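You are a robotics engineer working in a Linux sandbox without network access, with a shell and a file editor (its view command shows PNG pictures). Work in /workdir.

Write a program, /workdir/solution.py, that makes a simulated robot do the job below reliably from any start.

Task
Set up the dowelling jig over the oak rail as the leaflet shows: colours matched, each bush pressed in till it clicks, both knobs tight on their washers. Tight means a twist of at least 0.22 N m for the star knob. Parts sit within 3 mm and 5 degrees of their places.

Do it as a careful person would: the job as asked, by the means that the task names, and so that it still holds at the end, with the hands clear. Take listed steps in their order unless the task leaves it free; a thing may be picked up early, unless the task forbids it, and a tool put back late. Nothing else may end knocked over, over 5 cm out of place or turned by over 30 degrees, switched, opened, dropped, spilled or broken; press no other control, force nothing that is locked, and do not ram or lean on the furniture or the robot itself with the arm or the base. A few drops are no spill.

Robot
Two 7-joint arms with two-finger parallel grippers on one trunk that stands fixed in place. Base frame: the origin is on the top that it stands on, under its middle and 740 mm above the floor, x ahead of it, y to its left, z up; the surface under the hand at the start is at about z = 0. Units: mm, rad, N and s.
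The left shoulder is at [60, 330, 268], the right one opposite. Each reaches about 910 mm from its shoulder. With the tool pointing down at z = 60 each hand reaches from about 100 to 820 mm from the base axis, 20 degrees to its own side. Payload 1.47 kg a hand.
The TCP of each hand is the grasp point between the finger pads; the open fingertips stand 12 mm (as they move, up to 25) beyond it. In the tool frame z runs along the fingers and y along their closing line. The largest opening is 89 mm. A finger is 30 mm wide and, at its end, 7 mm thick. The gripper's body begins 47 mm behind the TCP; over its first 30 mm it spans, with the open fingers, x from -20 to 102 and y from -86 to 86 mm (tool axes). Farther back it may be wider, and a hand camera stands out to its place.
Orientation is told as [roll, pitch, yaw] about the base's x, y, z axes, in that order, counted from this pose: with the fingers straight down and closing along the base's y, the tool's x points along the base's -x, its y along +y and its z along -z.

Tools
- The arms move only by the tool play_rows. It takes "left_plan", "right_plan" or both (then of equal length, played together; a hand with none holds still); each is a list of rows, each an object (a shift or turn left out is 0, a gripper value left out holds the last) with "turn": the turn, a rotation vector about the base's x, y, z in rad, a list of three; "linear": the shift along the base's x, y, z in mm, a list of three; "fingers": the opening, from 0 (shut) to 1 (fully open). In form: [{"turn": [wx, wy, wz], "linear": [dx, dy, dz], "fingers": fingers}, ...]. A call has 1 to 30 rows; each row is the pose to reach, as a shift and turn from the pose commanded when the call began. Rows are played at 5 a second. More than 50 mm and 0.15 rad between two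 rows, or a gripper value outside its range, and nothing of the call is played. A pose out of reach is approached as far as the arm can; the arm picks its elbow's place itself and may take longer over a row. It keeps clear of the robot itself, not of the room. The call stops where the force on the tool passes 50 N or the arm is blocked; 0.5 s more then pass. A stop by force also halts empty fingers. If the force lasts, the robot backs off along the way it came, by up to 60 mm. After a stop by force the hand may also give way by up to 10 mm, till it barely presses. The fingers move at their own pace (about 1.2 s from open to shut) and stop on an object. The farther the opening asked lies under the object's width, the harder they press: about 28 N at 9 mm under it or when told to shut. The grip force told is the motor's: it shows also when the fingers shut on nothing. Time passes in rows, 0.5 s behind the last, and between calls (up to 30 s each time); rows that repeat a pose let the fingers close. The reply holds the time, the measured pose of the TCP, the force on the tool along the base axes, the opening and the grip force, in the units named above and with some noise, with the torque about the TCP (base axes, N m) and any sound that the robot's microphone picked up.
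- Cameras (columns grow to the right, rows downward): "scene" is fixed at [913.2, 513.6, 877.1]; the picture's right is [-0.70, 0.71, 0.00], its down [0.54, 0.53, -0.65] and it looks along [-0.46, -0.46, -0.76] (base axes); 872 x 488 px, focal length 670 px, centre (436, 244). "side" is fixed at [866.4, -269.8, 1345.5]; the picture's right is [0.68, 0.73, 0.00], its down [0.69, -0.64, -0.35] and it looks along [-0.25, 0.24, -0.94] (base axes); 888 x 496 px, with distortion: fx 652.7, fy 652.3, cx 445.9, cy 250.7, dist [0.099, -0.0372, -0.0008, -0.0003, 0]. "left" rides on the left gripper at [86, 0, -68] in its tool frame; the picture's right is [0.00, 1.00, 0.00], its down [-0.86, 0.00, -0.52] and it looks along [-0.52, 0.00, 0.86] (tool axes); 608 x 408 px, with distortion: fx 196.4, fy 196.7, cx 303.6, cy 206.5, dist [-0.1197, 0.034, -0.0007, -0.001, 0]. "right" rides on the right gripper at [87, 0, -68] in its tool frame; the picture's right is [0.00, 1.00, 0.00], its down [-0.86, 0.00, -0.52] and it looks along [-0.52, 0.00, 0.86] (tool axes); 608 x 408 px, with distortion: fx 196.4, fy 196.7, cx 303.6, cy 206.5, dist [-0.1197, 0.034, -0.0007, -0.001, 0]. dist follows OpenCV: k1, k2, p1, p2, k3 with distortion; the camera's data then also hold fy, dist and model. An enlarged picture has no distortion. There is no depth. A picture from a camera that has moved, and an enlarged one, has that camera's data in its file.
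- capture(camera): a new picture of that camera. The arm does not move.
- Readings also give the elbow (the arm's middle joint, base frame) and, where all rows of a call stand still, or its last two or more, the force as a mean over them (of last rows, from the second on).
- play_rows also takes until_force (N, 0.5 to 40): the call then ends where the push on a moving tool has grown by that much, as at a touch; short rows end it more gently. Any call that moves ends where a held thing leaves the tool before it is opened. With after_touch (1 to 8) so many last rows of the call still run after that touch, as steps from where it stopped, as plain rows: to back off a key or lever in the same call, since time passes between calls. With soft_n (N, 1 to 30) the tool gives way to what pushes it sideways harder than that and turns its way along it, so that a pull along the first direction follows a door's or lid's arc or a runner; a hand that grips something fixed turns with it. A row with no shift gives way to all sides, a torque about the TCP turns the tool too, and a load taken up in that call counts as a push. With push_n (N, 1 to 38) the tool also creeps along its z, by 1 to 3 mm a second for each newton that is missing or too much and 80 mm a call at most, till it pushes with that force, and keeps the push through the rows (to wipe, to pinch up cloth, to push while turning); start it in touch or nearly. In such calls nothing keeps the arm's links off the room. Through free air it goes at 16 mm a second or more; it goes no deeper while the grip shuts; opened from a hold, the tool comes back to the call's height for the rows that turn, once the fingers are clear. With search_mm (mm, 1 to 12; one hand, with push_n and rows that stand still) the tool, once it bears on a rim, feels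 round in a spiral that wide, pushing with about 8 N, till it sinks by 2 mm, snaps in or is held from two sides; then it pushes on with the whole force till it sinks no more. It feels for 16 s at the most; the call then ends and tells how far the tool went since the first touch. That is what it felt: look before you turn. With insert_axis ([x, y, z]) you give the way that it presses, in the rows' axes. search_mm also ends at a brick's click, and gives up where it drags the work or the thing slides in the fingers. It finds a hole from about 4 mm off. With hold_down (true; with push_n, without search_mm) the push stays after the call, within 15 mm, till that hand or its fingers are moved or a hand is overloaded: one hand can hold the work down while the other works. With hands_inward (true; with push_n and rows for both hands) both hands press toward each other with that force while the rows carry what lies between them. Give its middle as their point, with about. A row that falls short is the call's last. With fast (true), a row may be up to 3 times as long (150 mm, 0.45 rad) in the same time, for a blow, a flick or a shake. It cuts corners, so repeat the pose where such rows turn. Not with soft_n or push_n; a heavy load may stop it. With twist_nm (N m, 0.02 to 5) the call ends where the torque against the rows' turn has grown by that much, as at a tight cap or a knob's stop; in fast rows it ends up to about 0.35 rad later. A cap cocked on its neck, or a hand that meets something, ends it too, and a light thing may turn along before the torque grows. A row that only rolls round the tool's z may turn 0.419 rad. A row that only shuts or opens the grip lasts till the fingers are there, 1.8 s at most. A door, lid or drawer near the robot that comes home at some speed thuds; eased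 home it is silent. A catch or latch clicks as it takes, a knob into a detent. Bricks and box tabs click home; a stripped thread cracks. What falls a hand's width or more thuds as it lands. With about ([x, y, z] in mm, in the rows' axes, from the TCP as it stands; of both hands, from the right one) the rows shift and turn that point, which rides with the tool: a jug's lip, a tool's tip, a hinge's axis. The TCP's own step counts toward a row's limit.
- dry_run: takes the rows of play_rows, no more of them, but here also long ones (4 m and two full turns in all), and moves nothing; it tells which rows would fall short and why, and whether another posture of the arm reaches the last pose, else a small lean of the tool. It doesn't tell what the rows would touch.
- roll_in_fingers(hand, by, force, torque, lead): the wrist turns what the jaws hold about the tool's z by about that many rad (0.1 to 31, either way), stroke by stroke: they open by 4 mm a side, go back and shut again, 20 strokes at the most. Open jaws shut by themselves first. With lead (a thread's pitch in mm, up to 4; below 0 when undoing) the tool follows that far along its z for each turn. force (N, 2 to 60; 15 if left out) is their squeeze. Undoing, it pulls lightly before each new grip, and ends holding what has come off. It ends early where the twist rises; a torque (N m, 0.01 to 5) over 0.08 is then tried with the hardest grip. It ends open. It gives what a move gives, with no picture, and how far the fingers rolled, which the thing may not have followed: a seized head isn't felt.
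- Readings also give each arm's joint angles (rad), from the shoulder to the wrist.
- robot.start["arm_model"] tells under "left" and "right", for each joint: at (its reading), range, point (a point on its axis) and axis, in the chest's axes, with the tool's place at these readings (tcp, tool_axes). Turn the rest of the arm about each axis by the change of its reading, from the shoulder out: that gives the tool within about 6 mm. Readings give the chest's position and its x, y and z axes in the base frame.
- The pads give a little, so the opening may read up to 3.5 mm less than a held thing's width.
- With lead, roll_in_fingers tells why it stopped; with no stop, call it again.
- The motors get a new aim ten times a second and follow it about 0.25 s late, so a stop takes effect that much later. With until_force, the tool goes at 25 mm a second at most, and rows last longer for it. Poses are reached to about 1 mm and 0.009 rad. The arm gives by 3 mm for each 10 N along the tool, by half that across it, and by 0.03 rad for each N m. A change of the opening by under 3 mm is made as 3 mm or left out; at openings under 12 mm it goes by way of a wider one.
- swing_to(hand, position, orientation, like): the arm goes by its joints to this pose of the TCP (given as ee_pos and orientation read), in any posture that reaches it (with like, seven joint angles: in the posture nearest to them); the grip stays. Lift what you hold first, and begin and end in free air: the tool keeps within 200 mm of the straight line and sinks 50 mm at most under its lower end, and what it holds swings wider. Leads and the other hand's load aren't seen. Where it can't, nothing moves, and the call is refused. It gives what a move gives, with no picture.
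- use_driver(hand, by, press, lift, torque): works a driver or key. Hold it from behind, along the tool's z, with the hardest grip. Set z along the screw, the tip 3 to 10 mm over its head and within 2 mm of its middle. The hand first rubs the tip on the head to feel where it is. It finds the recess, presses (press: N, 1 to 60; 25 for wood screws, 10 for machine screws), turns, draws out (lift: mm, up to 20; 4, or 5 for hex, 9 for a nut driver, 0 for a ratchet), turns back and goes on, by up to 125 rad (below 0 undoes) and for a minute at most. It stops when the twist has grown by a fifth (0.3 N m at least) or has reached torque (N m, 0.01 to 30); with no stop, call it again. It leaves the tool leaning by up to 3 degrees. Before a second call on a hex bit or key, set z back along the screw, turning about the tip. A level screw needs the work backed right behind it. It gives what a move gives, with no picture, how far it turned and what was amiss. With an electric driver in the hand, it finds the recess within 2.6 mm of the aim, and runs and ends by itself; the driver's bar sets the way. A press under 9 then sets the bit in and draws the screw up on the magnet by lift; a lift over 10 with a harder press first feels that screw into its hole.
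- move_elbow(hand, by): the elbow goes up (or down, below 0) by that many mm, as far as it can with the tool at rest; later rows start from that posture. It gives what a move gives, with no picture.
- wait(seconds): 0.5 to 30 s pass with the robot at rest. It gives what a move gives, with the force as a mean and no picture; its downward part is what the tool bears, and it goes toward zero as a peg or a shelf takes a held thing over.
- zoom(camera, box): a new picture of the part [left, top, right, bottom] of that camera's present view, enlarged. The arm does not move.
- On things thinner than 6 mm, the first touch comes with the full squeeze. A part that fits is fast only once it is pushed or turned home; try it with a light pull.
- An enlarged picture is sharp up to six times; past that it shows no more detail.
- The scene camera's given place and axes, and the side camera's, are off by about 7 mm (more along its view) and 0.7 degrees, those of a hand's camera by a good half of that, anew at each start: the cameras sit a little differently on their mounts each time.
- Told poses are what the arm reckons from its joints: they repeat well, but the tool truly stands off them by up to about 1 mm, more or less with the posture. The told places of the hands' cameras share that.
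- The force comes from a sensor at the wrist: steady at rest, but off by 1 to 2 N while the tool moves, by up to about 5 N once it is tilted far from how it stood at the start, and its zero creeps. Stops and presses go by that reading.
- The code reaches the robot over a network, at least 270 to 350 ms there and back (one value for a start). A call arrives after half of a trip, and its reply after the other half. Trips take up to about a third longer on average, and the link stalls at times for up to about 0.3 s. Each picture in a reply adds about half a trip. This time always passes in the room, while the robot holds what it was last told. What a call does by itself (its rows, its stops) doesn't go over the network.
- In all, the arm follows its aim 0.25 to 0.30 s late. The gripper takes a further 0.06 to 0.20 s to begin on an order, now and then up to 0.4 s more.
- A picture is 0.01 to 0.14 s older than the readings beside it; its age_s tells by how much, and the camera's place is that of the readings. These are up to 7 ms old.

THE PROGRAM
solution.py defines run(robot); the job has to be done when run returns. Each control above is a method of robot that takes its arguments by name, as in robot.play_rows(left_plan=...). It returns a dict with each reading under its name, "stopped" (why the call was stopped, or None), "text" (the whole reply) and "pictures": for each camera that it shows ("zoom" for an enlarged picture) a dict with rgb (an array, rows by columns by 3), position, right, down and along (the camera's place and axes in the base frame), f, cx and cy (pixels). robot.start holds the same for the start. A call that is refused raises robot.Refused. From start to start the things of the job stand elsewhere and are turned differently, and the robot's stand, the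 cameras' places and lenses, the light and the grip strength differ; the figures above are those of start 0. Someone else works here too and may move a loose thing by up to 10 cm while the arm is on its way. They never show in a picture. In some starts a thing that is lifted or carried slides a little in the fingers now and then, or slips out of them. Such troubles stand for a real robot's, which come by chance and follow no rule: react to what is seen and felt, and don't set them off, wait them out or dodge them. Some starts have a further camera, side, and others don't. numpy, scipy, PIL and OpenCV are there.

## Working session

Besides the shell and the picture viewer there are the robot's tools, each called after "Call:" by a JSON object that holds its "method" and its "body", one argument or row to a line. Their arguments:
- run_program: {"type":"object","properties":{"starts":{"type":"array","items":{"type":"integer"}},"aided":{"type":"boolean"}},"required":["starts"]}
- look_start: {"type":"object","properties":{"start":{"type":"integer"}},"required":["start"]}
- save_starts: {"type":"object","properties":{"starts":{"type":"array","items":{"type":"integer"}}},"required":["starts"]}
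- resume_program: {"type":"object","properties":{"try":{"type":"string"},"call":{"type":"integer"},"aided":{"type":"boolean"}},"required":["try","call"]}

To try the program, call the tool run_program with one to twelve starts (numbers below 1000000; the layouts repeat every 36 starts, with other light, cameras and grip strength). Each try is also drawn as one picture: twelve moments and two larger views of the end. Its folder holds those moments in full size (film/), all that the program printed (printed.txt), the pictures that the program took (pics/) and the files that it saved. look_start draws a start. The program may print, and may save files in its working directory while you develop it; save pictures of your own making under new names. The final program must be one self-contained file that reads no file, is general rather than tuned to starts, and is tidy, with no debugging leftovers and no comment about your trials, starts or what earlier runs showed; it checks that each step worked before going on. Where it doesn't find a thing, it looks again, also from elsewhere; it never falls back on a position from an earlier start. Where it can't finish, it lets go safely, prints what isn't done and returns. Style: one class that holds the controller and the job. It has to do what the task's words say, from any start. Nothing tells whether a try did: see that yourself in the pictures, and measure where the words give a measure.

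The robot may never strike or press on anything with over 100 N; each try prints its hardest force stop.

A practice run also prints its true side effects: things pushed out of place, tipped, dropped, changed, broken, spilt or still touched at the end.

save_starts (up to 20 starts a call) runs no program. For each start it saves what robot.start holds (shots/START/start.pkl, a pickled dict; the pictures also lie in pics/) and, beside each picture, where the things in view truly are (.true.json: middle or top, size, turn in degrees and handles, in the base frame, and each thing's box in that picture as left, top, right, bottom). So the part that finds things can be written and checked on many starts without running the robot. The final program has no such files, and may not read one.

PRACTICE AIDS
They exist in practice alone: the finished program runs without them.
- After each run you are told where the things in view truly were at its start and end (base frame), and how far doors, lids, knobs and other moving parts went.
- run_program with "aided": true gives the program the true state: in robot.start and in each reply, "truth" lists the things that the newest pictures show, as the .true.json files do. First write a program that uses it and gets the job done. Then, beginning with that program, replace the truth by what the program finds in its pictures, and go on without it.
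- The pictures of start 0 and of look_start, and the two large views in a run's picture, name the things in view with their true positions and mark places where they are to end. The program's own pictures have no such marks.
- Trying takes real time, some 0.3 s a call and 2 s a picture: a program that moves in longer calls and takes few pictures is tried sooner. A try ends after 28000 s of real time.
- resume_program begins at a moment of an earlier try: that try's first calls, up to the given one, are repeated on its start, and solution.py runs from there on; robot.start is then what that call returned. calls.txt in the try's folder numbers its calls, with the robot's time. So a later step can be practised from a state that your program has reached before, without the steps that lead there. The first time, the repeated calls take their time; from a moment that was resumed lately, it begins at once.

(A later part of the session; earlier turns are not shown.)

View /workdir/runs/002_start0/pics/001_zoom.png

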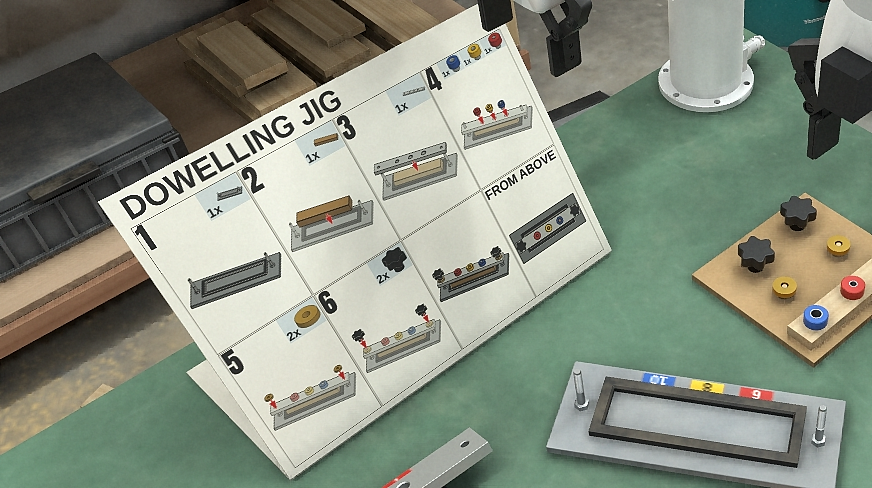

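View /workdir/runs/002_start0/pics/002_zoom.png

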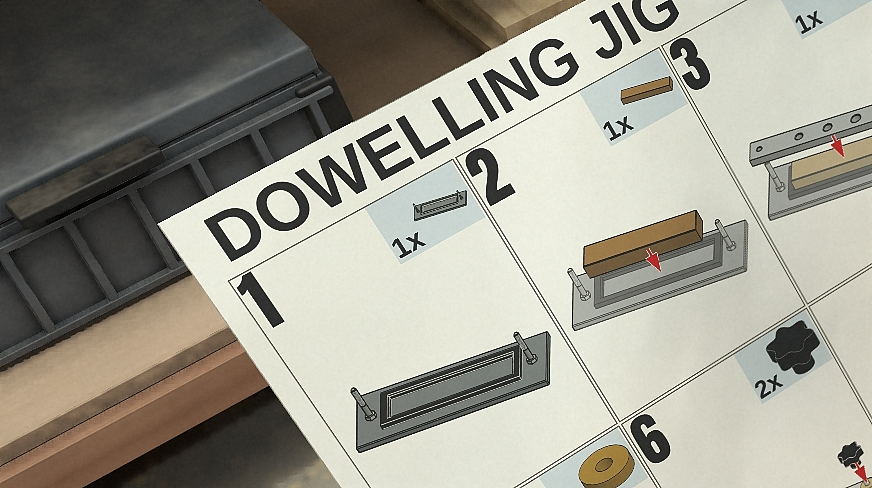

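View /workdir/runs/002_start0/pics/003_zoom.png

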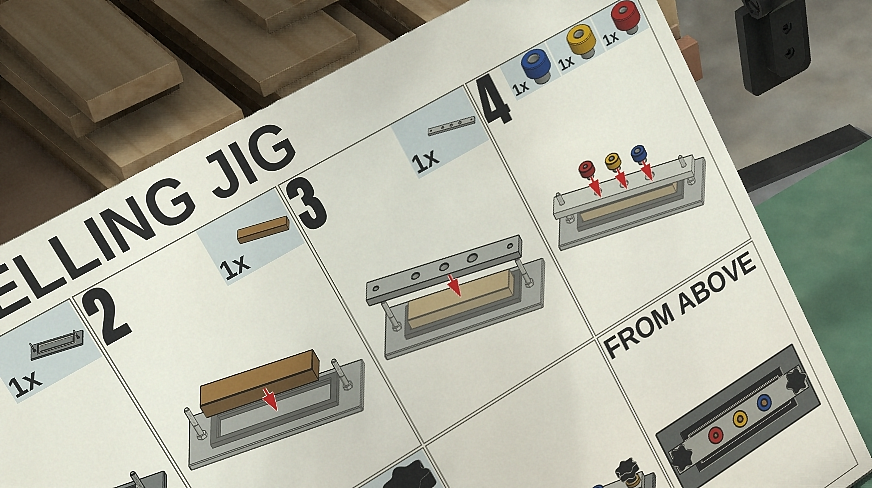

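View /workdir/runs/002_start0/pics/004_zoom.png

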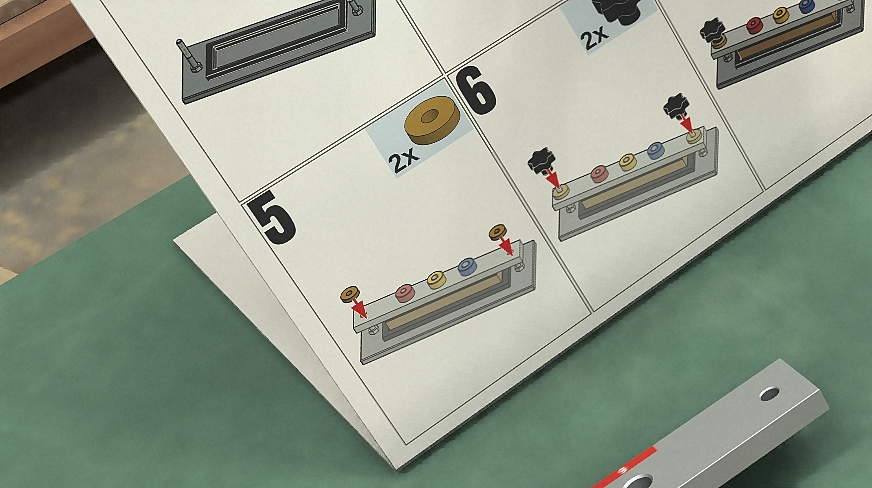

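View /workdir/runs/002_start0/pics/005_zoom.png

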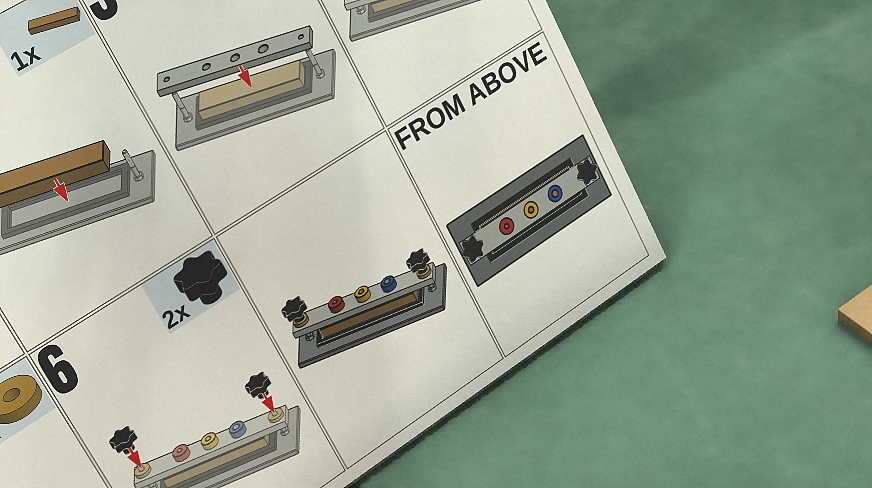

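View /workdir/runs/002_start0/pics/006_zoom.png

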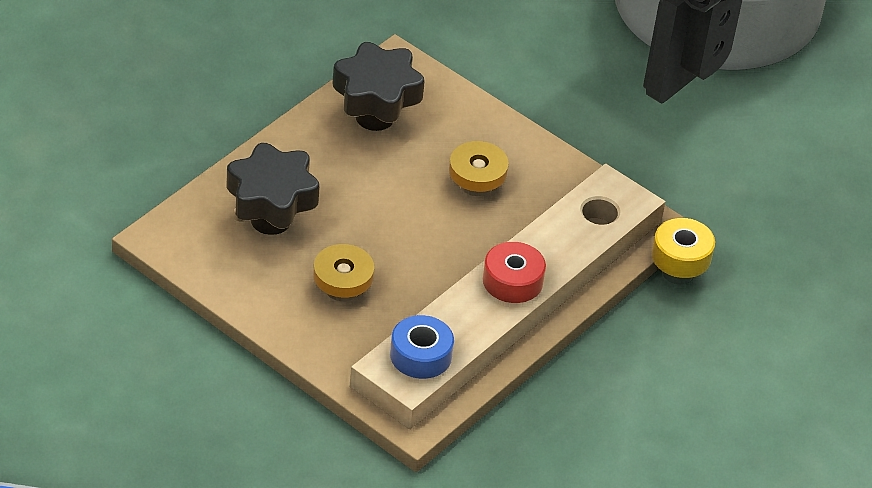

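View /workdir/runs/002_start0/pics/007_zoom.png

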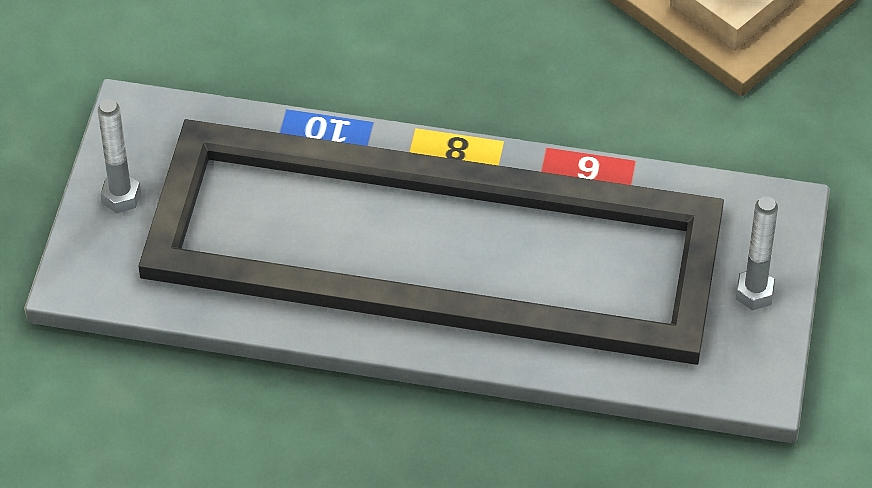

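View /workdir/runs/002_start0/pics/008_zoom.png

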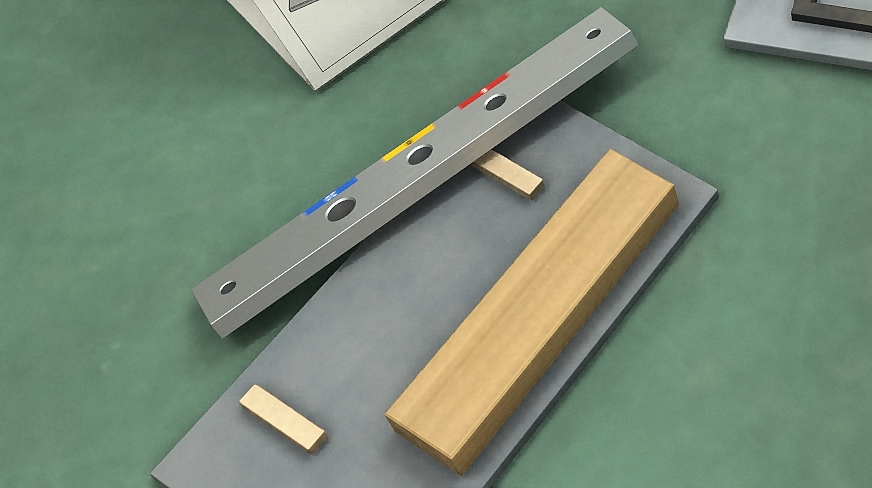

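View /workdir/runs/002_start0/film.png

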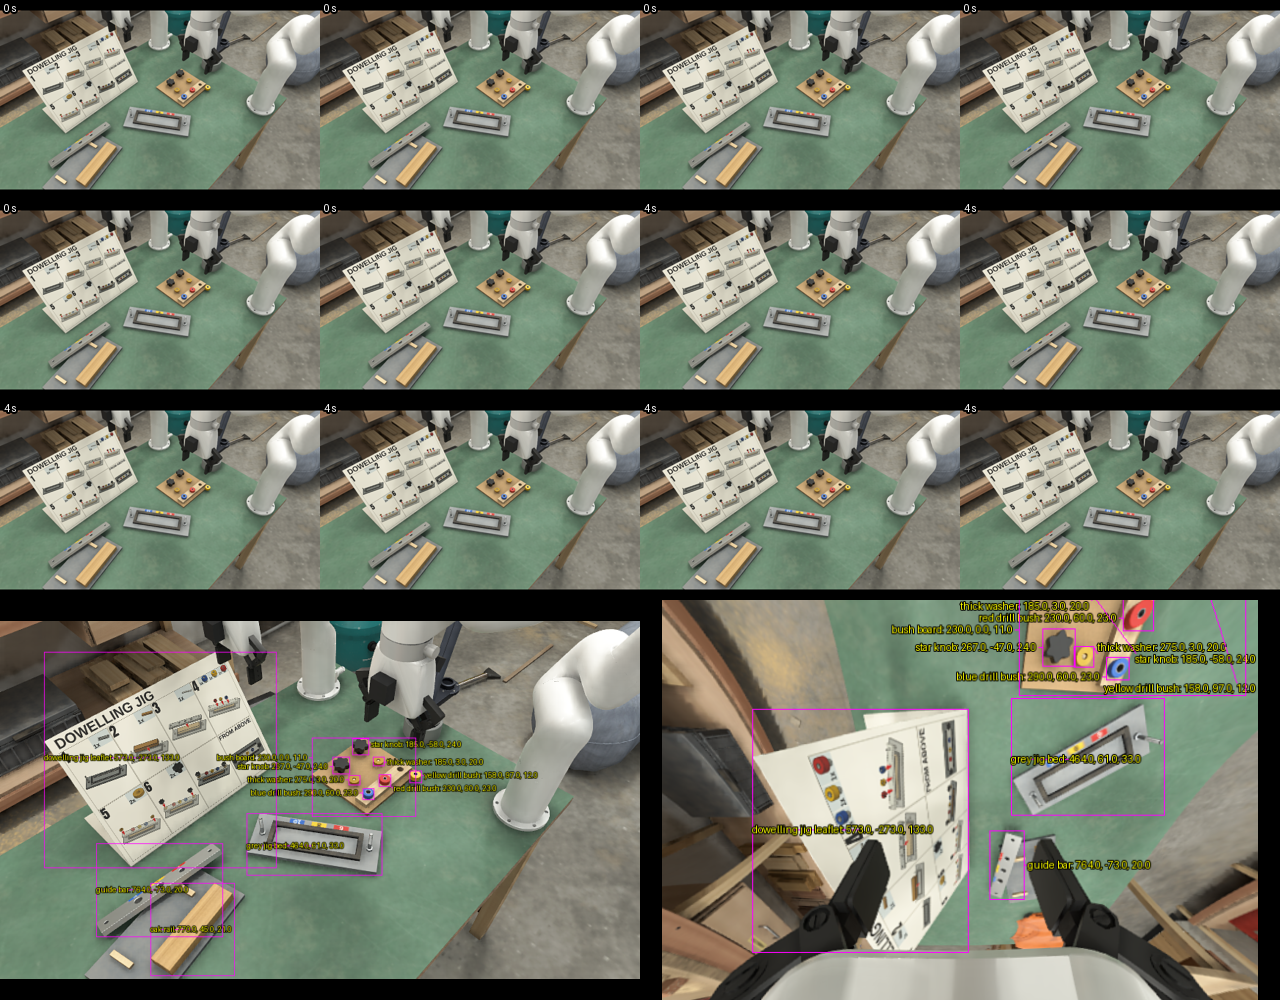

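```bash
cd /workdir; cat > summ.py <<'EOF'
import json,glob,pickle,sys
for s in sorted(int(p.split('/')[1]) for p in glob.glob('shots/*')):
    th={}
    for c in ['scene','side','left','right']:
        try: d=json.load(open(f'shots/{s}/pics/000_{c}.true.json'))
        except: continue
        for t in d['things']:
            th[(t['name'],tuple(t['centre']))]=t
    st=pickle.load(open(f'shots/{s}/start.pkl','rb'))
    print('==',s, st['left_ee_pos'], st['right_ee_pos'], np.round(st['pictures']['scene']['position']) if (np:=__import__('numpy')) else 0, st['chest position'])
    short={'grey jig bed':'bed','oak rail':'rail','guide bar':'bar','thick washer':'w','red drill bush':'R','yellow drill bush':'Y','blue drill bush':'B','star knob':'k','dowelling jig leaflet':'leaf','bush board':'board'}
    print('   ',' | '.join(f"{short.get(t['name'],t['name'])} {[int(v) for v in t['centre']]} {int(t['yaw'])}"+(f" TILT{t['tilt']}" if t['tilt'] else '') for k,t in th.items()))
    szs={(t['name'],tuple(t['size'])) for t in th.values()}
    if s==0: base=szs
    elif szs-base: print('   sizes',szs-base)
EOF
python3 summ.py
python3 - <<'EOF'
import cv2,numpy as np,glob
ss=sorted(int(p.split('/')[-1]) for p in glob.glob('/workdir/shots/*'))
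for k in range(0,len(ss),9):
    ims=[]
    for s in ss[k:k+9]:
        im=cv2.resize(cv2.imread(f'/workdir/shots/{s}/pics/000_scene.png'),(654,366),interpolation=cv2.INTER_AREA)
        cv2.putText(im,str(s),(5,25),0,0.9,(0,0,255),2); ims.append(im)
    while len(ims)<9: ims.append(ims[0]*0)
    cv2.imwrite(f'/workdir/m{k//9}.png',np.vstack([np.hstack(ims[i:i+3]) for i in (0,3,6)]))
EOF
```

```text
== 0 [362.1, 148.9, 331.0] [419.0, -198.7, 309.9] [913. 514. 877.] [0.0, 0.1, 267.9]
    bed [464, 61, 33] -56 | rail [770, 45, 21] -166 | bar [764, -73, 20] -3 TILT23 | w [275, 3, 20] -180 | w [185, 3, 20] -180 | R [230, 60, 23] -180 | Y [158, 97, 12] 77 | B [290, 60, 23] -180 | k [267, -47, 24] -3 | k [185, -58, 24] -180 | leaf [573, -273, 133] -178 | board [230, 0, 11] -180
== 1 [384.0, -76.8, 337.4] [362.8, -528.2, 319.8] [ 616. -912.  729.] [-0.2, 0.1, 267.9]
    bed [424, -274, 33] 36 | rail [201, -31, 21] -49 | bar [344, -8, 12] -52 TILT18 | w [581, -373, 20] -45 | w [645, -437, 20] -45 | R [538, -478, 12] 137 TILT90 | Y [615, -488, 23] -45 | B [723, -455, 12] 49 TILT90 | k [624, -330, 24] -45 | k [688, -394, 24] -45 | leaf [668, -82, 133] -44 | guide bar board [210, 17, 9] -50 | board [615, -403, 11] -45
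   sizes {('guide bar board', (280.0, 150.0, 17.0))}
== 2 [413.9, 205.6, 263.1] [369.7, -129.8, 333.7] [1190.  375.  803.] [0.0, 0.1, 268.1]
    bed [477, 50, 33] -123 | rail [825, 55, 21] 160 | bar [827, -25, 23] 160 | w [275, 3, 20] -180 | w [185, 3, 20] -180 | R [145, 100, 12] 6 | Y [219, 108, 12] 17 | B [290, 60, 23] -180 | k [275, -58, 24] -180 | k [149, -69, 24] 72 | leaf [598, -234, 133] 179 | board [230, 0, 11] -180
== 3 [388.1, -53.8, 317.6] [395.7, -477.8, 301.1] [ 811. -854.  759.] [-0.1, 0.2, 267.8]
    bed [367, -238, 33] -164 | rail [191, -49, 21] -45 | bar [235, 107, 12] 154 TILT6 | w [581, -373, 20] -45 | w [645, -437, 20] -45 | R [747, -418, 12] -98 | Y [598, -507, 21] 140 TILT8 | B [698, -469, 12] -30 | k [624, -330, 24] -45 | k [688, -394, 24] -45 | leaf [669, -99, 133] -38 | board [615, -403, 11] -45 | guide bar board [198, 0, 9] -45
   sizes {('guide bar board', (280.0, 150.0, 17.0))}
== 4 [390.2, -31.6, 319.6] [397.8, -502.7, 326.6] [  46. -774.  800.] [-0.1, -0.1, 268.0]
    bed [261, -99, 33] -179 | rail [247, 316, 21] -98 | bar [369, 299, 12] -98 TILT19 | w [297, -225, 20] -90 | w [297, -315, 20] -90 | R [297, -363, 21] -14 | Y [195, -326, 12] -169 | B [283, -274, 21] 73 | k [358, -391, 18] -46 TILT90 | k [379, -293, 24] -155 | leaf [556, -66, 133] -82 | board [300, -270, 11] -90
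== 6 [462.7, -20.6, 255.2] [366.5, -525.9, 335.3] [ 615. -886.  814.] [-0.1, -0.2, 268.0]
    bed [402, -296, 33] 32 | rail [191, -134, 19] -130 TILT5 | bar [212, 90, 19] -36 TILT24 | w [576, -377, 20] -43 | w [642, -438, 20] -43 | R [609, -552, 12] 114 | Y [654, -512, 12] 158 | B [505, -455, 11] -53 TILT68 | k [641, -341, 24] -159 | k [684, -393, 24] -43 | leaf [634, -97, 133] -40 | guide bar board [190, 8, 9] -45 | board [611, -405, 11] -43
   sizes {('guide bar board', (280.0, 150.0, 17.0))}
== 7 [369.9, 128.6, 311.6] [374.1, -116.1, 335.6] [1182.  445.  699.] [0.3, 0.1, 268.0]
    bed [559, 31, 33] 95 | rail [850, -90, 17] -168 TILT13 | bar [810, -32, 23] -171 | w [272, 1, 20] 174 | w [182, 10, 20] 174 | R [235, 102, 14] 158 TILT98 | Y [140, 5, 21] 6 | B [292, 56, 23] 174 | k [225, -3, 24] -96 | k [178, -79, 24] -52 | leaf [559, -272, 133] -176 | board [227, 2, 11] 174
== 8 [386.1, -64.9, 304.0] [372.4, -521.3, 351.6] [ 564. -776.  955.] [0.1, -0.1, 267.9]
    bed [402, -241, 33] 51 | rail [181, -11, 21] -52 | bar [221, 60, 23] -52 | w [581, -373, 20] -45 | w [645, -437, 20] -45 | R [537, -474, 12] 175 | Y [588, -530, 12] 140 TILT90 | B [687, -485, 11] -24 TILT68 | k [559, -332, 24] -134 | k [777, -441, 15] 44 TILT180 | leaf [666, -95, 133] -50 | guide bar board [194, 38, 9] -52 | board [615, -403, 11] -45
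   sizes {('guide bar board', (280.0, 150.0, 17.0))}
== 9 [390.5, -37.3, 331.9] [417.2, -485.8, 311.2] [ 702. -900.  641.] [0.0, -0.0, 267.9]
    bed [289, -165, 33] 33 | rail [134, 50, 21] -54 | bar [177, 118, 23] -54 | w [511, -303, 20] -45 | w [574, -366, 20] -45 | R [467, -410, 12] -139 | Y [608, -478, 12] -122 TILT180 | B [460, -332, 23] -45 | k [580, -255, 24] -135 | k [641, -325, 24] -79 | leaf [577, 18, 133] -49 | board [544, -332, 11] -45 | guide bar board [149, 98, 9] -54
   sizes {('guide bar board', (280.0, 150.0, 17.0))}
== 10 [402.6, 228.6, 287.8] [383.6, -76.9, 328.4] [1161.   23. 1090.] [0.0, 0.2, 267.9]
    bed [263, 176, 33] 11 | rail [260, 429, 21] -95 | bar [338, 453, 23] -95 | w [302, -126, 20] -92 | w [299, -216, 20] -92 | R [194, -192, 12] -35 | Y [249, -311, 12] -45 TILT180 | B [312, -169, 21] 167 | k [361, -91, 24] -28 | k [376, -201, 24] -130 | leaf [566, 140, 133] -86 | board [304, -172, 11] -92 | guide bar board [303, 456, 9] -95
   sizes {('guide bar board', (280.0, 150.0, 17.0))}
== 11 [487.5, -65.4, 271.4] [378.3, -528.1, 300.8] [ 696. -958.  733.] [0.1, 0.0, 268.1]
    bed [364, -271, 33] -148 | rail [160, 1, 21] -38 | bar [194, 148, 12] -30 TILT9 | w [546, -338, 20] -45 | w [610, -402, 20] -45 | R [559, -388, 21] 67 | Y [469, -377, 21] 99 TILT9 | B [648, -320, 21] 65 | k [572, -265, 24] -5 | k [738, -432, 15] -91 TILT180 | leaf [616, -28, 133] -41 | board [580, -368, 11] -45 | guide bar board [162, 51, 9] -38
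   sizes {('guide bar board', (280.0, 150.0, 17.0))}
== 12 [501.3, -31.4, 276.5] [368.5, -519.5, 305.4] [  653. -1000.  1082.] [-0.2, 0.2, 268.1]
    bed [313, -134, 33] 24 | rail [120, 21, 21] -45 | bar [191, 144, 10] -44 TILT13 | w [511, -303, 20] -45 | w [574, -366, 20] -45 | R [598, -404, 21] -121 | Y [515, -448, 12] 37 | B [424, -353, 12] 72 | k [554, -259, 24] -45 | k [616, -336, 24] 27 | leaf [531, 53, 133] -43 | board [545, -332, 11] -45
== 13 [461.4, -29.0, 287.7] [386.4, -511.2, 310.5] [1028.   42.  739.] [0.0, 0.1, 267.9]
    bed [412, -296, 33] -137 | rail [178, 3, 21] -36 | bar [198, 81, 23] -36 | w [546, -338, 20] -45 | w [610, -402, 20] -45 | R [537, -410, 23] -45 | Y [514, -447, 12] 33 | B [701, -439, 12] -23 TILT180 | k [589, -295, 24] -45 | k [665, -338, 24] 138 | leaf [613, -24, 133] -40 | board [580, -368, 11] -45 | guide bar board [177, 53, 9] -36
   sizes {('guide bar board', (280.0, 150.0, 17.0))}
== 14 [389.5, 37.6, 296.6] [466.3, -352.5, 274.5] [ 907. -341.  702.] [-0.0, -0.0, 268.0]
    bed [221, -11, 33] -61 | rail [263, 281, 21] -93 | bar [362, 357, 23] 91 | w [297, -225, 20] -90 | w [297, -315, 20] -90 | R [167, -201, 12] 64 TILT180 | Y [217, -377, 11] 136 TILT70 | B [346, -381, 11] 1 TILT68 | k [389, -194, 24] 82 | k [358, -315, 24] -90 | leaf [548, 132, 133] -99 | board [300, -270, 11] -90 | guide bar board [304, 309, 9] -93
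   sizes {('guide bar board', (280.0, 150.0, 17.0))}
== 15 [408.4, 217.5, 298.5] [367.7, -135.1, 311.0] [-158. -306.  912.] [-0.1, -0.0, 268.1]
    bed [272, 173, 33] 12 | rail [257, 424, 21] -98 | bar [336, 443, 23] -98 | w [297, -125, 20] -90 | w [297, -215, 20] -90 | R [199, -193, 12] -1 | Y [215, -256, 21] 13 TILT9 | B [346, -169, 21] -83 | k [389, -114, 24] -145 | k [378, -260, 24] -13 | leaf [543, 107, 133] -88 | board [300, -170, 11] -90 | guide bar board [301, 448, 9] -98
   sizes {('guide bar board', (280.0, 150.0, 17.0))}
== 16 [390.3, -29.4, 320.6] [435.8, -464.7, 331.8] [  31. -698.  832.] [-0.1, -0.0, 268.1]
    bed [253, -106, 33] 1 | rail [262, 357, 21] 76 | bar [377, 309, 12] -102 TILT18 | w [297, -225, 20] -90 | w [297, -315, 20] -90 | R [388, -316, 21] -93 | Y [222, -415, 12] -58 TILT180 | B [314, -275, 21] -172 | k [369, -257, 24] -7 | k [375, -375, 15] -128 | leaf [569, 25, 133] -85 | board [300, -270, 11] -90
== 17 [458.8, -64.0, 258.8] [325.4, -420.9, 242.9] [ 676. -963.  678.] [-0.2, 0.1, 268.0]
    bed [392, -277, 33] 45 | rail [230, -96, 21] -13 | bar [330, 9, 6] 131 | w [581, -373, 20] -45 | w [645, -437, 20] -45 | R [540, -474, 12] 54 | Y [605, -408, 21] -54 | B [503, -439, 12] 127 | k [624, -330, 24] -45 | k [557, -565, 15] 99 TILT180 | leaf [504, 43, 133] -45 | board [615, -403, 11] -45 | guide bar board [198, 0, 9] -45
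   sizes {('guide bar board', (280.0, 150.0, 17.0))}
== 18 [368.2, 280.3, 327.4] [512.6, -40.3, 343.5] [923. 347. 737.] [0.1, -0.1, 268.0]
    bed [231, 211, 33] -1 | rail [204, 472, 21] -90 | bar [279, 501, 23] -90 | w [247, -75, 20] -90 | w [247, -165, 20] -90 | R [147, -62, 12] 73 | Y [141, -123, 12] 85 TILT90 | B [259, -32, 21] -64 | k [308, -107, 24] -13 | k [332, -201, 24] -131 | leaf [512, 171, 133] -85 | guide bar board [244, 501, 9] -90 | board [250, -120, 11] -90
   sizes {('guide bar board', (280.0, 150.0, 17.0))}
== 19 [461.5, -23.6, 329.0] [665.1, -330.2, 216.1] [-313.  142.  860.] [-0.1, -0.2, 267.8]
    bed [291, -193, 33] -71 | rail [110, 65, 21] -45 | bar [143, 139, 23] -45 | w [514, -301, 20] -45 | w [577, -365, 20] -45 | R [518, -456, 12] 108 | Y [487, -264, 21] 23 | B [447, -380, 12] 146 | k [549, -244, 24] -47 | k [661, -432, 15] -13 TILT180 | board [548, -331, 11] -45 | leaf [481, 78, 133] -47
== 20 [462.7, 1.7, 297.3] [413.6, -489.2, 263.9] [ 709. -978. 1093.] [0.1, -0.0, 268.0]
    bed [311, -167, 33] 173 | rail [123, 39, 21] -38 | bar [146, 117, 23] -38 | w [511, -303, 20] -45 | w [574, -366, 20] -45 | R [502, -375, 23] -45 | Y [535, -445, 21] 75 TILT8 | B [431, -365, 12] -50 | k [588, -296, 24] 98 | k [663, -341, 24] 175 | leaf [532, 27, 133] -35 | board [544, -332, 11] -45
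== 21 [400.6, 232.2, 292.5] [386.6, -64.8, 300.5] [-98.  20. 779.] [0.1, -0.1, 268.1]
    bed [274, 181, 33] 3 | rail [250, 379, 21] -94 | bar [327, 404, 23] -94 | w [299, -121, 20] -97 | w [288, -210, 20] -97 | R [286, -267, 12] 27 | Y [187, -191, 12] 79 TILT90 | B [195, -106, 12] -101 TILT90 | k [388, -136, 24] -36 | k [349, -218, 24] -97 | leaf [552, 75, 133] -96 | board [297, -166, 11] -97 | guide bar board [292, 407, 9] -94
   sizes {('guide bar board', (280.0, 150.0, 17.0))}
== 22 [460.0, -48.8, 224.0] [417.0, -487.3, 243.8] [ 991.  322. 1118.] [0.2, -0.1, 268.0]
    bed [366, -223, 33] 16 | rail [190, -50, 21] -45 | bar [186, 77, 22] -36 TILT3 | w [581, -373, 20] -45 | w [645, -437, 20] -45 | R [572, -515, 12] -30 | Y [464, -443, 12] 23 TILT180 | B [529, -476, 12] 129 TILT90 | k [600, -303, 24] 53 | k [704, -383, 24] -25 | leaf [656, -74, 133] -50 | board [615, -403, 11] -45 | guide bar board [197, -1, 9] -45
   sizes {('guide bar board', (280.0, 150.0, 17.0))}
== 23 [462.8, -22.5, 264.7] [441.0, -461.7, 245.2] [-346.   58.  764.] [-0.1, 0.0, 268.2]
    bed [355, -245, 33] -127 | rail [146, 37, 21] -46 | bar [199, 74, 23] -41 | w [511, -303, 20] -45 | w [574, -366, 20] -45 | R [570, -452, 12] -46 | Y [494, -425, 12] -7 TILT70 | B [420, -354, 11] 23 TILT68 | k [554, -259, 24] -45 | k [641, -341, 24] -54 | leaf [500, 59, 133] -45 | board [545, -332, 11] -45 | guide bar board [176, 48, 9] -41
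   sizes {('guide bar board', (280.0, 150.0, 17.0))}
== 24 [462.4, 18.7, 247.7] [393.1, -506.7, 328.1] [1037.  -28.  699.] [0.0, -0.0, 267.9]
    bed [330, -160, 33] 35 | rail [135, 19, 21] -47 | bar [168, 92, 23] -47 | w [521, -301, 20] -49 | w [581, -368, 20] -49 | R [473, -438, 12] -71 TILT180 | Y [613, -429, 12] 40 TILT90 | B [466, -284, 21] 79 | k [567, -260, 24] -49 | k [675, -336, 24] 69 | leaf [506, 49, 133] -46 | board [553, -333, 11] -49 | guide bar board [143, 68, 9] -47
   sizes {('guide bar board', (280.0, 150.0, 17.0))}
== 25 [367.2, 136.3, 352.7] [360.6, -153.1, 313.4] [ -84. -373.  875.] [-0.0, 0.1, 268.0]
    bed [217, 102, 33] 57 | rail [252, 408, 21] -92 | bar [370, 435, 18] -107 TILT8 | w [297, -125, 20] -90 | w [297, -215, 20] -90 | R [198, -121, 12] 18 | Y [240, -230, 23] -90 | B [240, -110, 23] -90 | k [352, -115, 24] -33 | k [358, -215, 24] -90 | board [300, -170, 11] -90 | leaf [569, -2, 133] -88
```

View /workdir/m0.png

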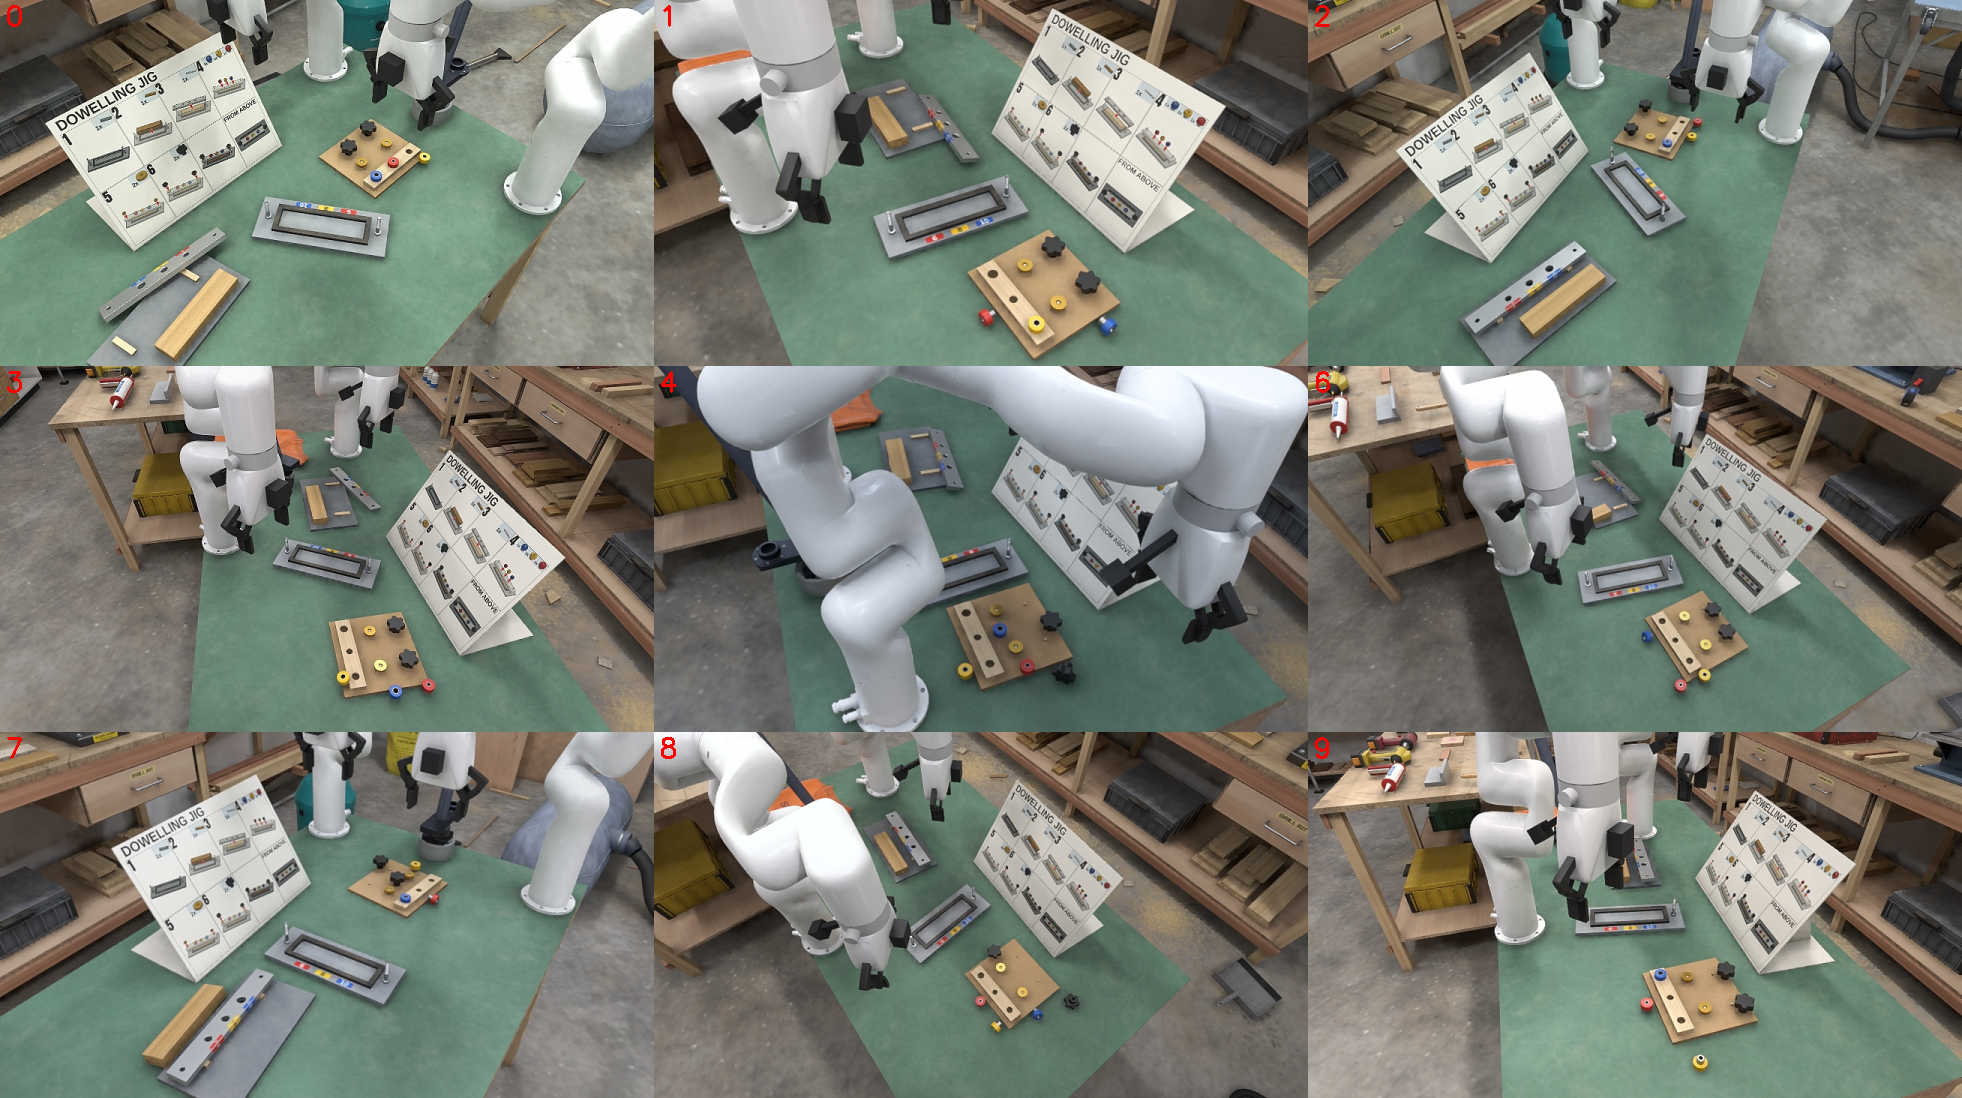

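View /workdir/m1.png

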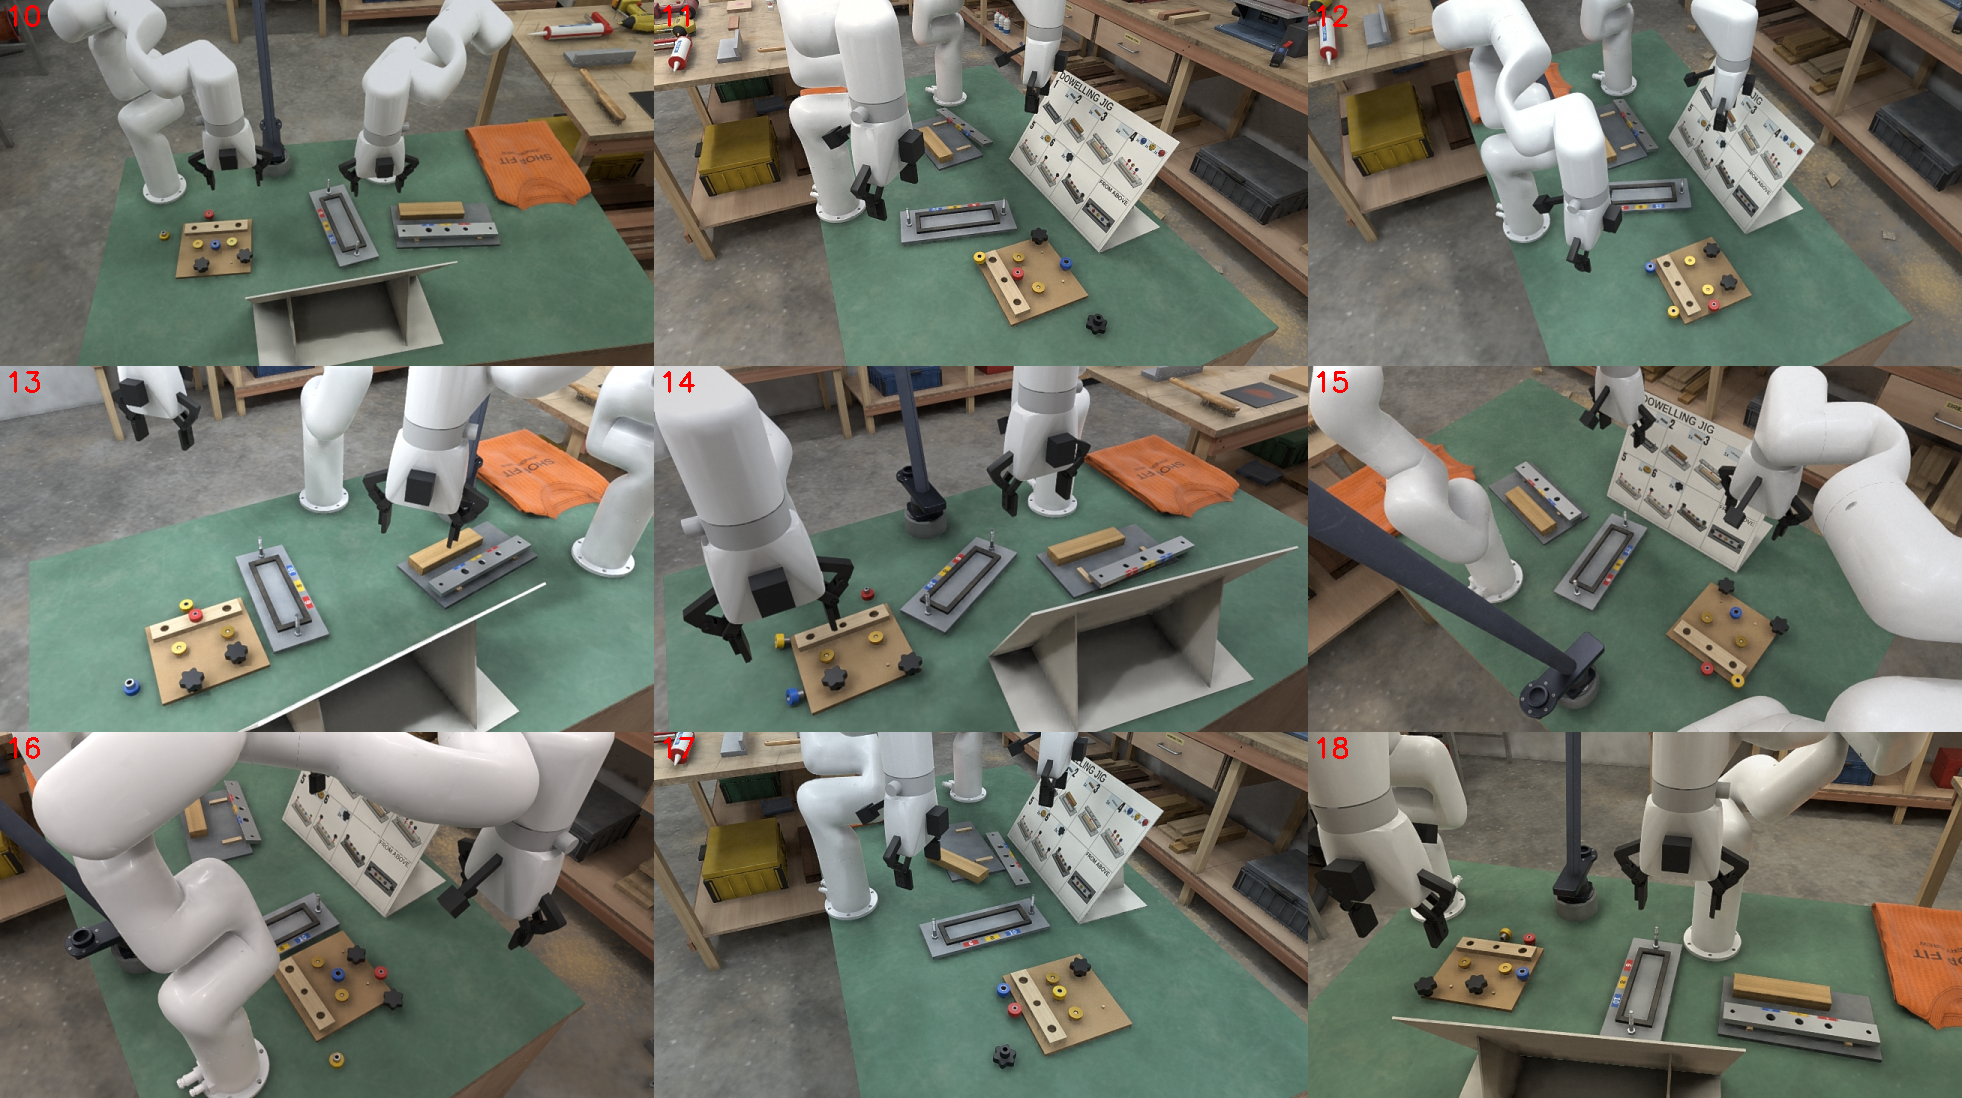

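```bash
cd /workdir; cat > solution.py <<'EOF'
import numpy as np, time
def run(robot):
    def t(name, **k):
        t0=time.time()
        try:
            r=getattr(robot,name)(**k)
        except robot.Refused as e:
            print(name,'REFUSED',e); return None
        print('---',name, round(time.time()-t0,2), list(r.get('pictures',{}).keys()), r.get('stopped'), [k for k in r if k not in robot.start])
        txt=r['text']
        print('\n'.join(l for l in txt.split('\n') if not l.startswith(('right_','chest'))))
        return r
    r=t('play_rows', left_plan=[{'linear':[10*i,-8*i,-12*i]} for i in range(1,11)])
    print('rgb' in r['pictures'].get('left',{}))
    t('dry_run', left_plan=[{'linear':[0,0,-150]},{'linear':[400,0,-150]},{'linear':[0,0,0],'turn':[0,0,3.0]}])
    t('swing_to', hand='left', position=[464,61,170], orientation=[0,0,0.6])
    t('capture', camera='left')
    t('zoom', camera='left', box=[150,0,450,200])
    t('zoom', camera='left', box=[250,50,350,120])
    t('swing_to', hand='left', position=[464,61,150], orientation=[0.2,0.3,0.6])
    t('capture', camera='left')
    t('wait', seconds=0.5)
    t('move_elbow', hand='left', by=-50)
    t('play_rows', left_plan=[{'fingers':0.3}])
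    t('capture', camera='left')
    t('play_rows', left_plan=[{'fingers':0.0}])
    t('capture', camera='left')
    t('zoom', camera='side', box=[300,100,600,300])
    t('zoom', camera='left', box=[250,220,360,300])
EOF
```

```text
(no output)
```

Call:
{"method": "run_program", "body": {
  "starts": [0]
}}

```text
start 0: the program ran to its end; ended at 18 s after 16 calls; force stops 0; side effects: none; picture: runs/004_start0/film.png
truly, at the start (base frame, mm): grey jig bed middle [464.0, 61.0, 33.0], turned -56.0 degrees; oak rail middle [770.0, 45.0, 21.0], turned -166.0 degrees; guide bar middle [764.0, -73.0, 20.0], turned -3.0 degrees; thick washer middle [275.0, 3.0, 20.0], turned -180.0 degrees; thick washer middle [185.0, 3.0, 20.0], turned -180.0 degrees; red drill bush middle [230.0, 60.0, 23.0], turned -180.0 degrees; yellow drill bush middle [158.0, 97.0, 12.0], turned 77.0 degrees; blue drill bush middle [290.0, 60.0, 23.0], turned -180.0 degrees; star knob middle [267.0, -47.0, 24.0], turned -3.0 degrees; star knob middle [185.0, -58.0, 24.0], turned -180.0 degrees; dowelling jig leaflet middle [573.0, -273.0, 133.0], turned -178.0 degrees; bush board middle [230.0, 0.0, 11.0], turned -180.0 degrees
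truly, at the end (base frame, mm): grey jig bed middle [464.0, 61.0, 33.0], turned -56.0 degrees; oak rail middle [770.0, 45.0, 21.0], turned -166.0 degrees; guide bar middle [764.0, -73.0, 20.0], turned -3.0 degrees; thick washer middle [275.0, 3.0, 20.0], turned -180.0 degrees; thick washer middle [185.0, 3.0, 20.0], turned -180.0 degrees; red drill bush middle [230.0, 60.0, 23.0], turned -180.0 degrees; yellow drill bush middle [158.0, 97.0, 12.0], turned 77.0 degrees; blue drill bush middle [290.0, 60.0, 23.0], turned -180.0 degrees; star knob middle [267.0, -47.0, 24.0], turned -3.0 degrees; star knob middle [185.0, -58.0, 24.0], turned -180.0 degrees; bush board middle [230.0, 0.0, 11.0], turned -180.0 degrees; dowelling jig leaflet middle [573.0, -273.0, 133.0], turned -178.0 degrees; guide bar board middle [808.0, 13.0, 9.0], turned -166.0 degrees
it has an f, cx and cy of its own
--- swing_to 2.47 [] None []
time_s: 8.1
left_ee_pos: [463.8, 60.8, 150.2]
left_orientation: [0.202, 0.297, 0.602]
left_force: [0.1, 0.0, 0.0]
left_wrist_torque: [0.0, 0.01, 0.0]
left_opening: 88.7
left_grasp_force: 0.0
left_joint angles: [0.527, 0.375, -0.021, 1.754, 0.18, 1.333, -2.135]
left_elbow: [196.0, 251.9, 521.0]
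--- capture 1.25 ['left'] None ['taken']
taken
--- wait 1.84 [] None ['left_mean force', 'right_mean force']
time_s: 10.0
left_ee_pos: [463.8, 60.8, 150.2]
left_orientation: [0.201, 0.297, 0.602]
left_force: [-0.1, 0.1, -0.1]
left_mean force: [0.0, 0.06, -0.04]
left_wrist_torque: [-0.02, -0.01, 0.01]
left_opening: 88.7
left_grasp_force: 0.1
left_joint angles: [0.529, 0.375, -0.023, 1.756, 0.182, 1.332, -2.135]
left_elbow: [195.1, 252.1, 522.1]
--- move_elbow 2.83 [] None []
time_s: 12.1
left_ee_pos: [464.1, 60.7, 149.9]
left_orientation: [0.199, 0.298, 0.599]
left_force: [0.0, 0.0, -0.2]
left_wrist_torque: [0.0, 0.0, 0.0]
left_opening: 88.7
left_grasp_force: 0.0
left_joint angles: [1.414, 0.728, -1.183, 1.709, 0.733, 1.567, -2.529]
left_elbow: [141.2, 130.1, 474.1]
--- play_rows 2.59 [] None ['left_mean force', 'right_mean force', "left joints allow a turn about the tool's z of"]
time_s: 14.0
left_ee_pos: [464.2, 61.0, 149.6]
left_orientation: [0.201, 0.298, 0.6]
left_force: [0.1, 0.0, -0.1]
left_mean force: [0.08, 0.01, -0.11]
left_wrist_torque: [0.01, 0.02, 0.0]
left_opening: 26.4
left_grasp_force: 0.1
left_joint angles: [1.412, 0.728, -1.18, 1.707, 0.731, 1.567, -2.527]
left_elbow: [141.0, 131.0, 474.0]
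left joints allow a turn about the tool's z of: [0.698, -5.76]
--- capture 1.2 ['left'] None ['taken']
taken
--- play_rows 1.95 [] None ['left_mean force', 'right_mean force', "left joints allow a turn about the tool's z of"]
time_s: 16.1
left_ee_pos: [464.2, 61.0, 149.5]
left_orientation: [0.201, 0.298, 0.6]
left_force: [0.1, 0.0, 0.0]
left_mean force: [0.08, 0.03, -0.08]
left_wrist_torque: [-0.01, 0.01, 0.0]
left_opening: 0.0
left_grasp_force: 22.9
left_joint angles: [1.412, 0.728, -1.18, 1.707, 0.731, 1.567, -2.527]
left_elbow: [141.0, 131.0, 474.0]
left joints allow a turn about the tool's z of: [0.698, -5.76]
--- capture 1.18 ['left'] None ['taken']
taken
--- zoom 1.6 ['zoom'] None ['2.50 times; it has an f, cx and cy of its own']
2.50 times; it has an f, cx and cy of its own
--- zoom 1.23 ['zoom'] None ['4.90 times; it has an f, cx and cy of its own']
4.90 times; it has an f, cx and cy of its own
```

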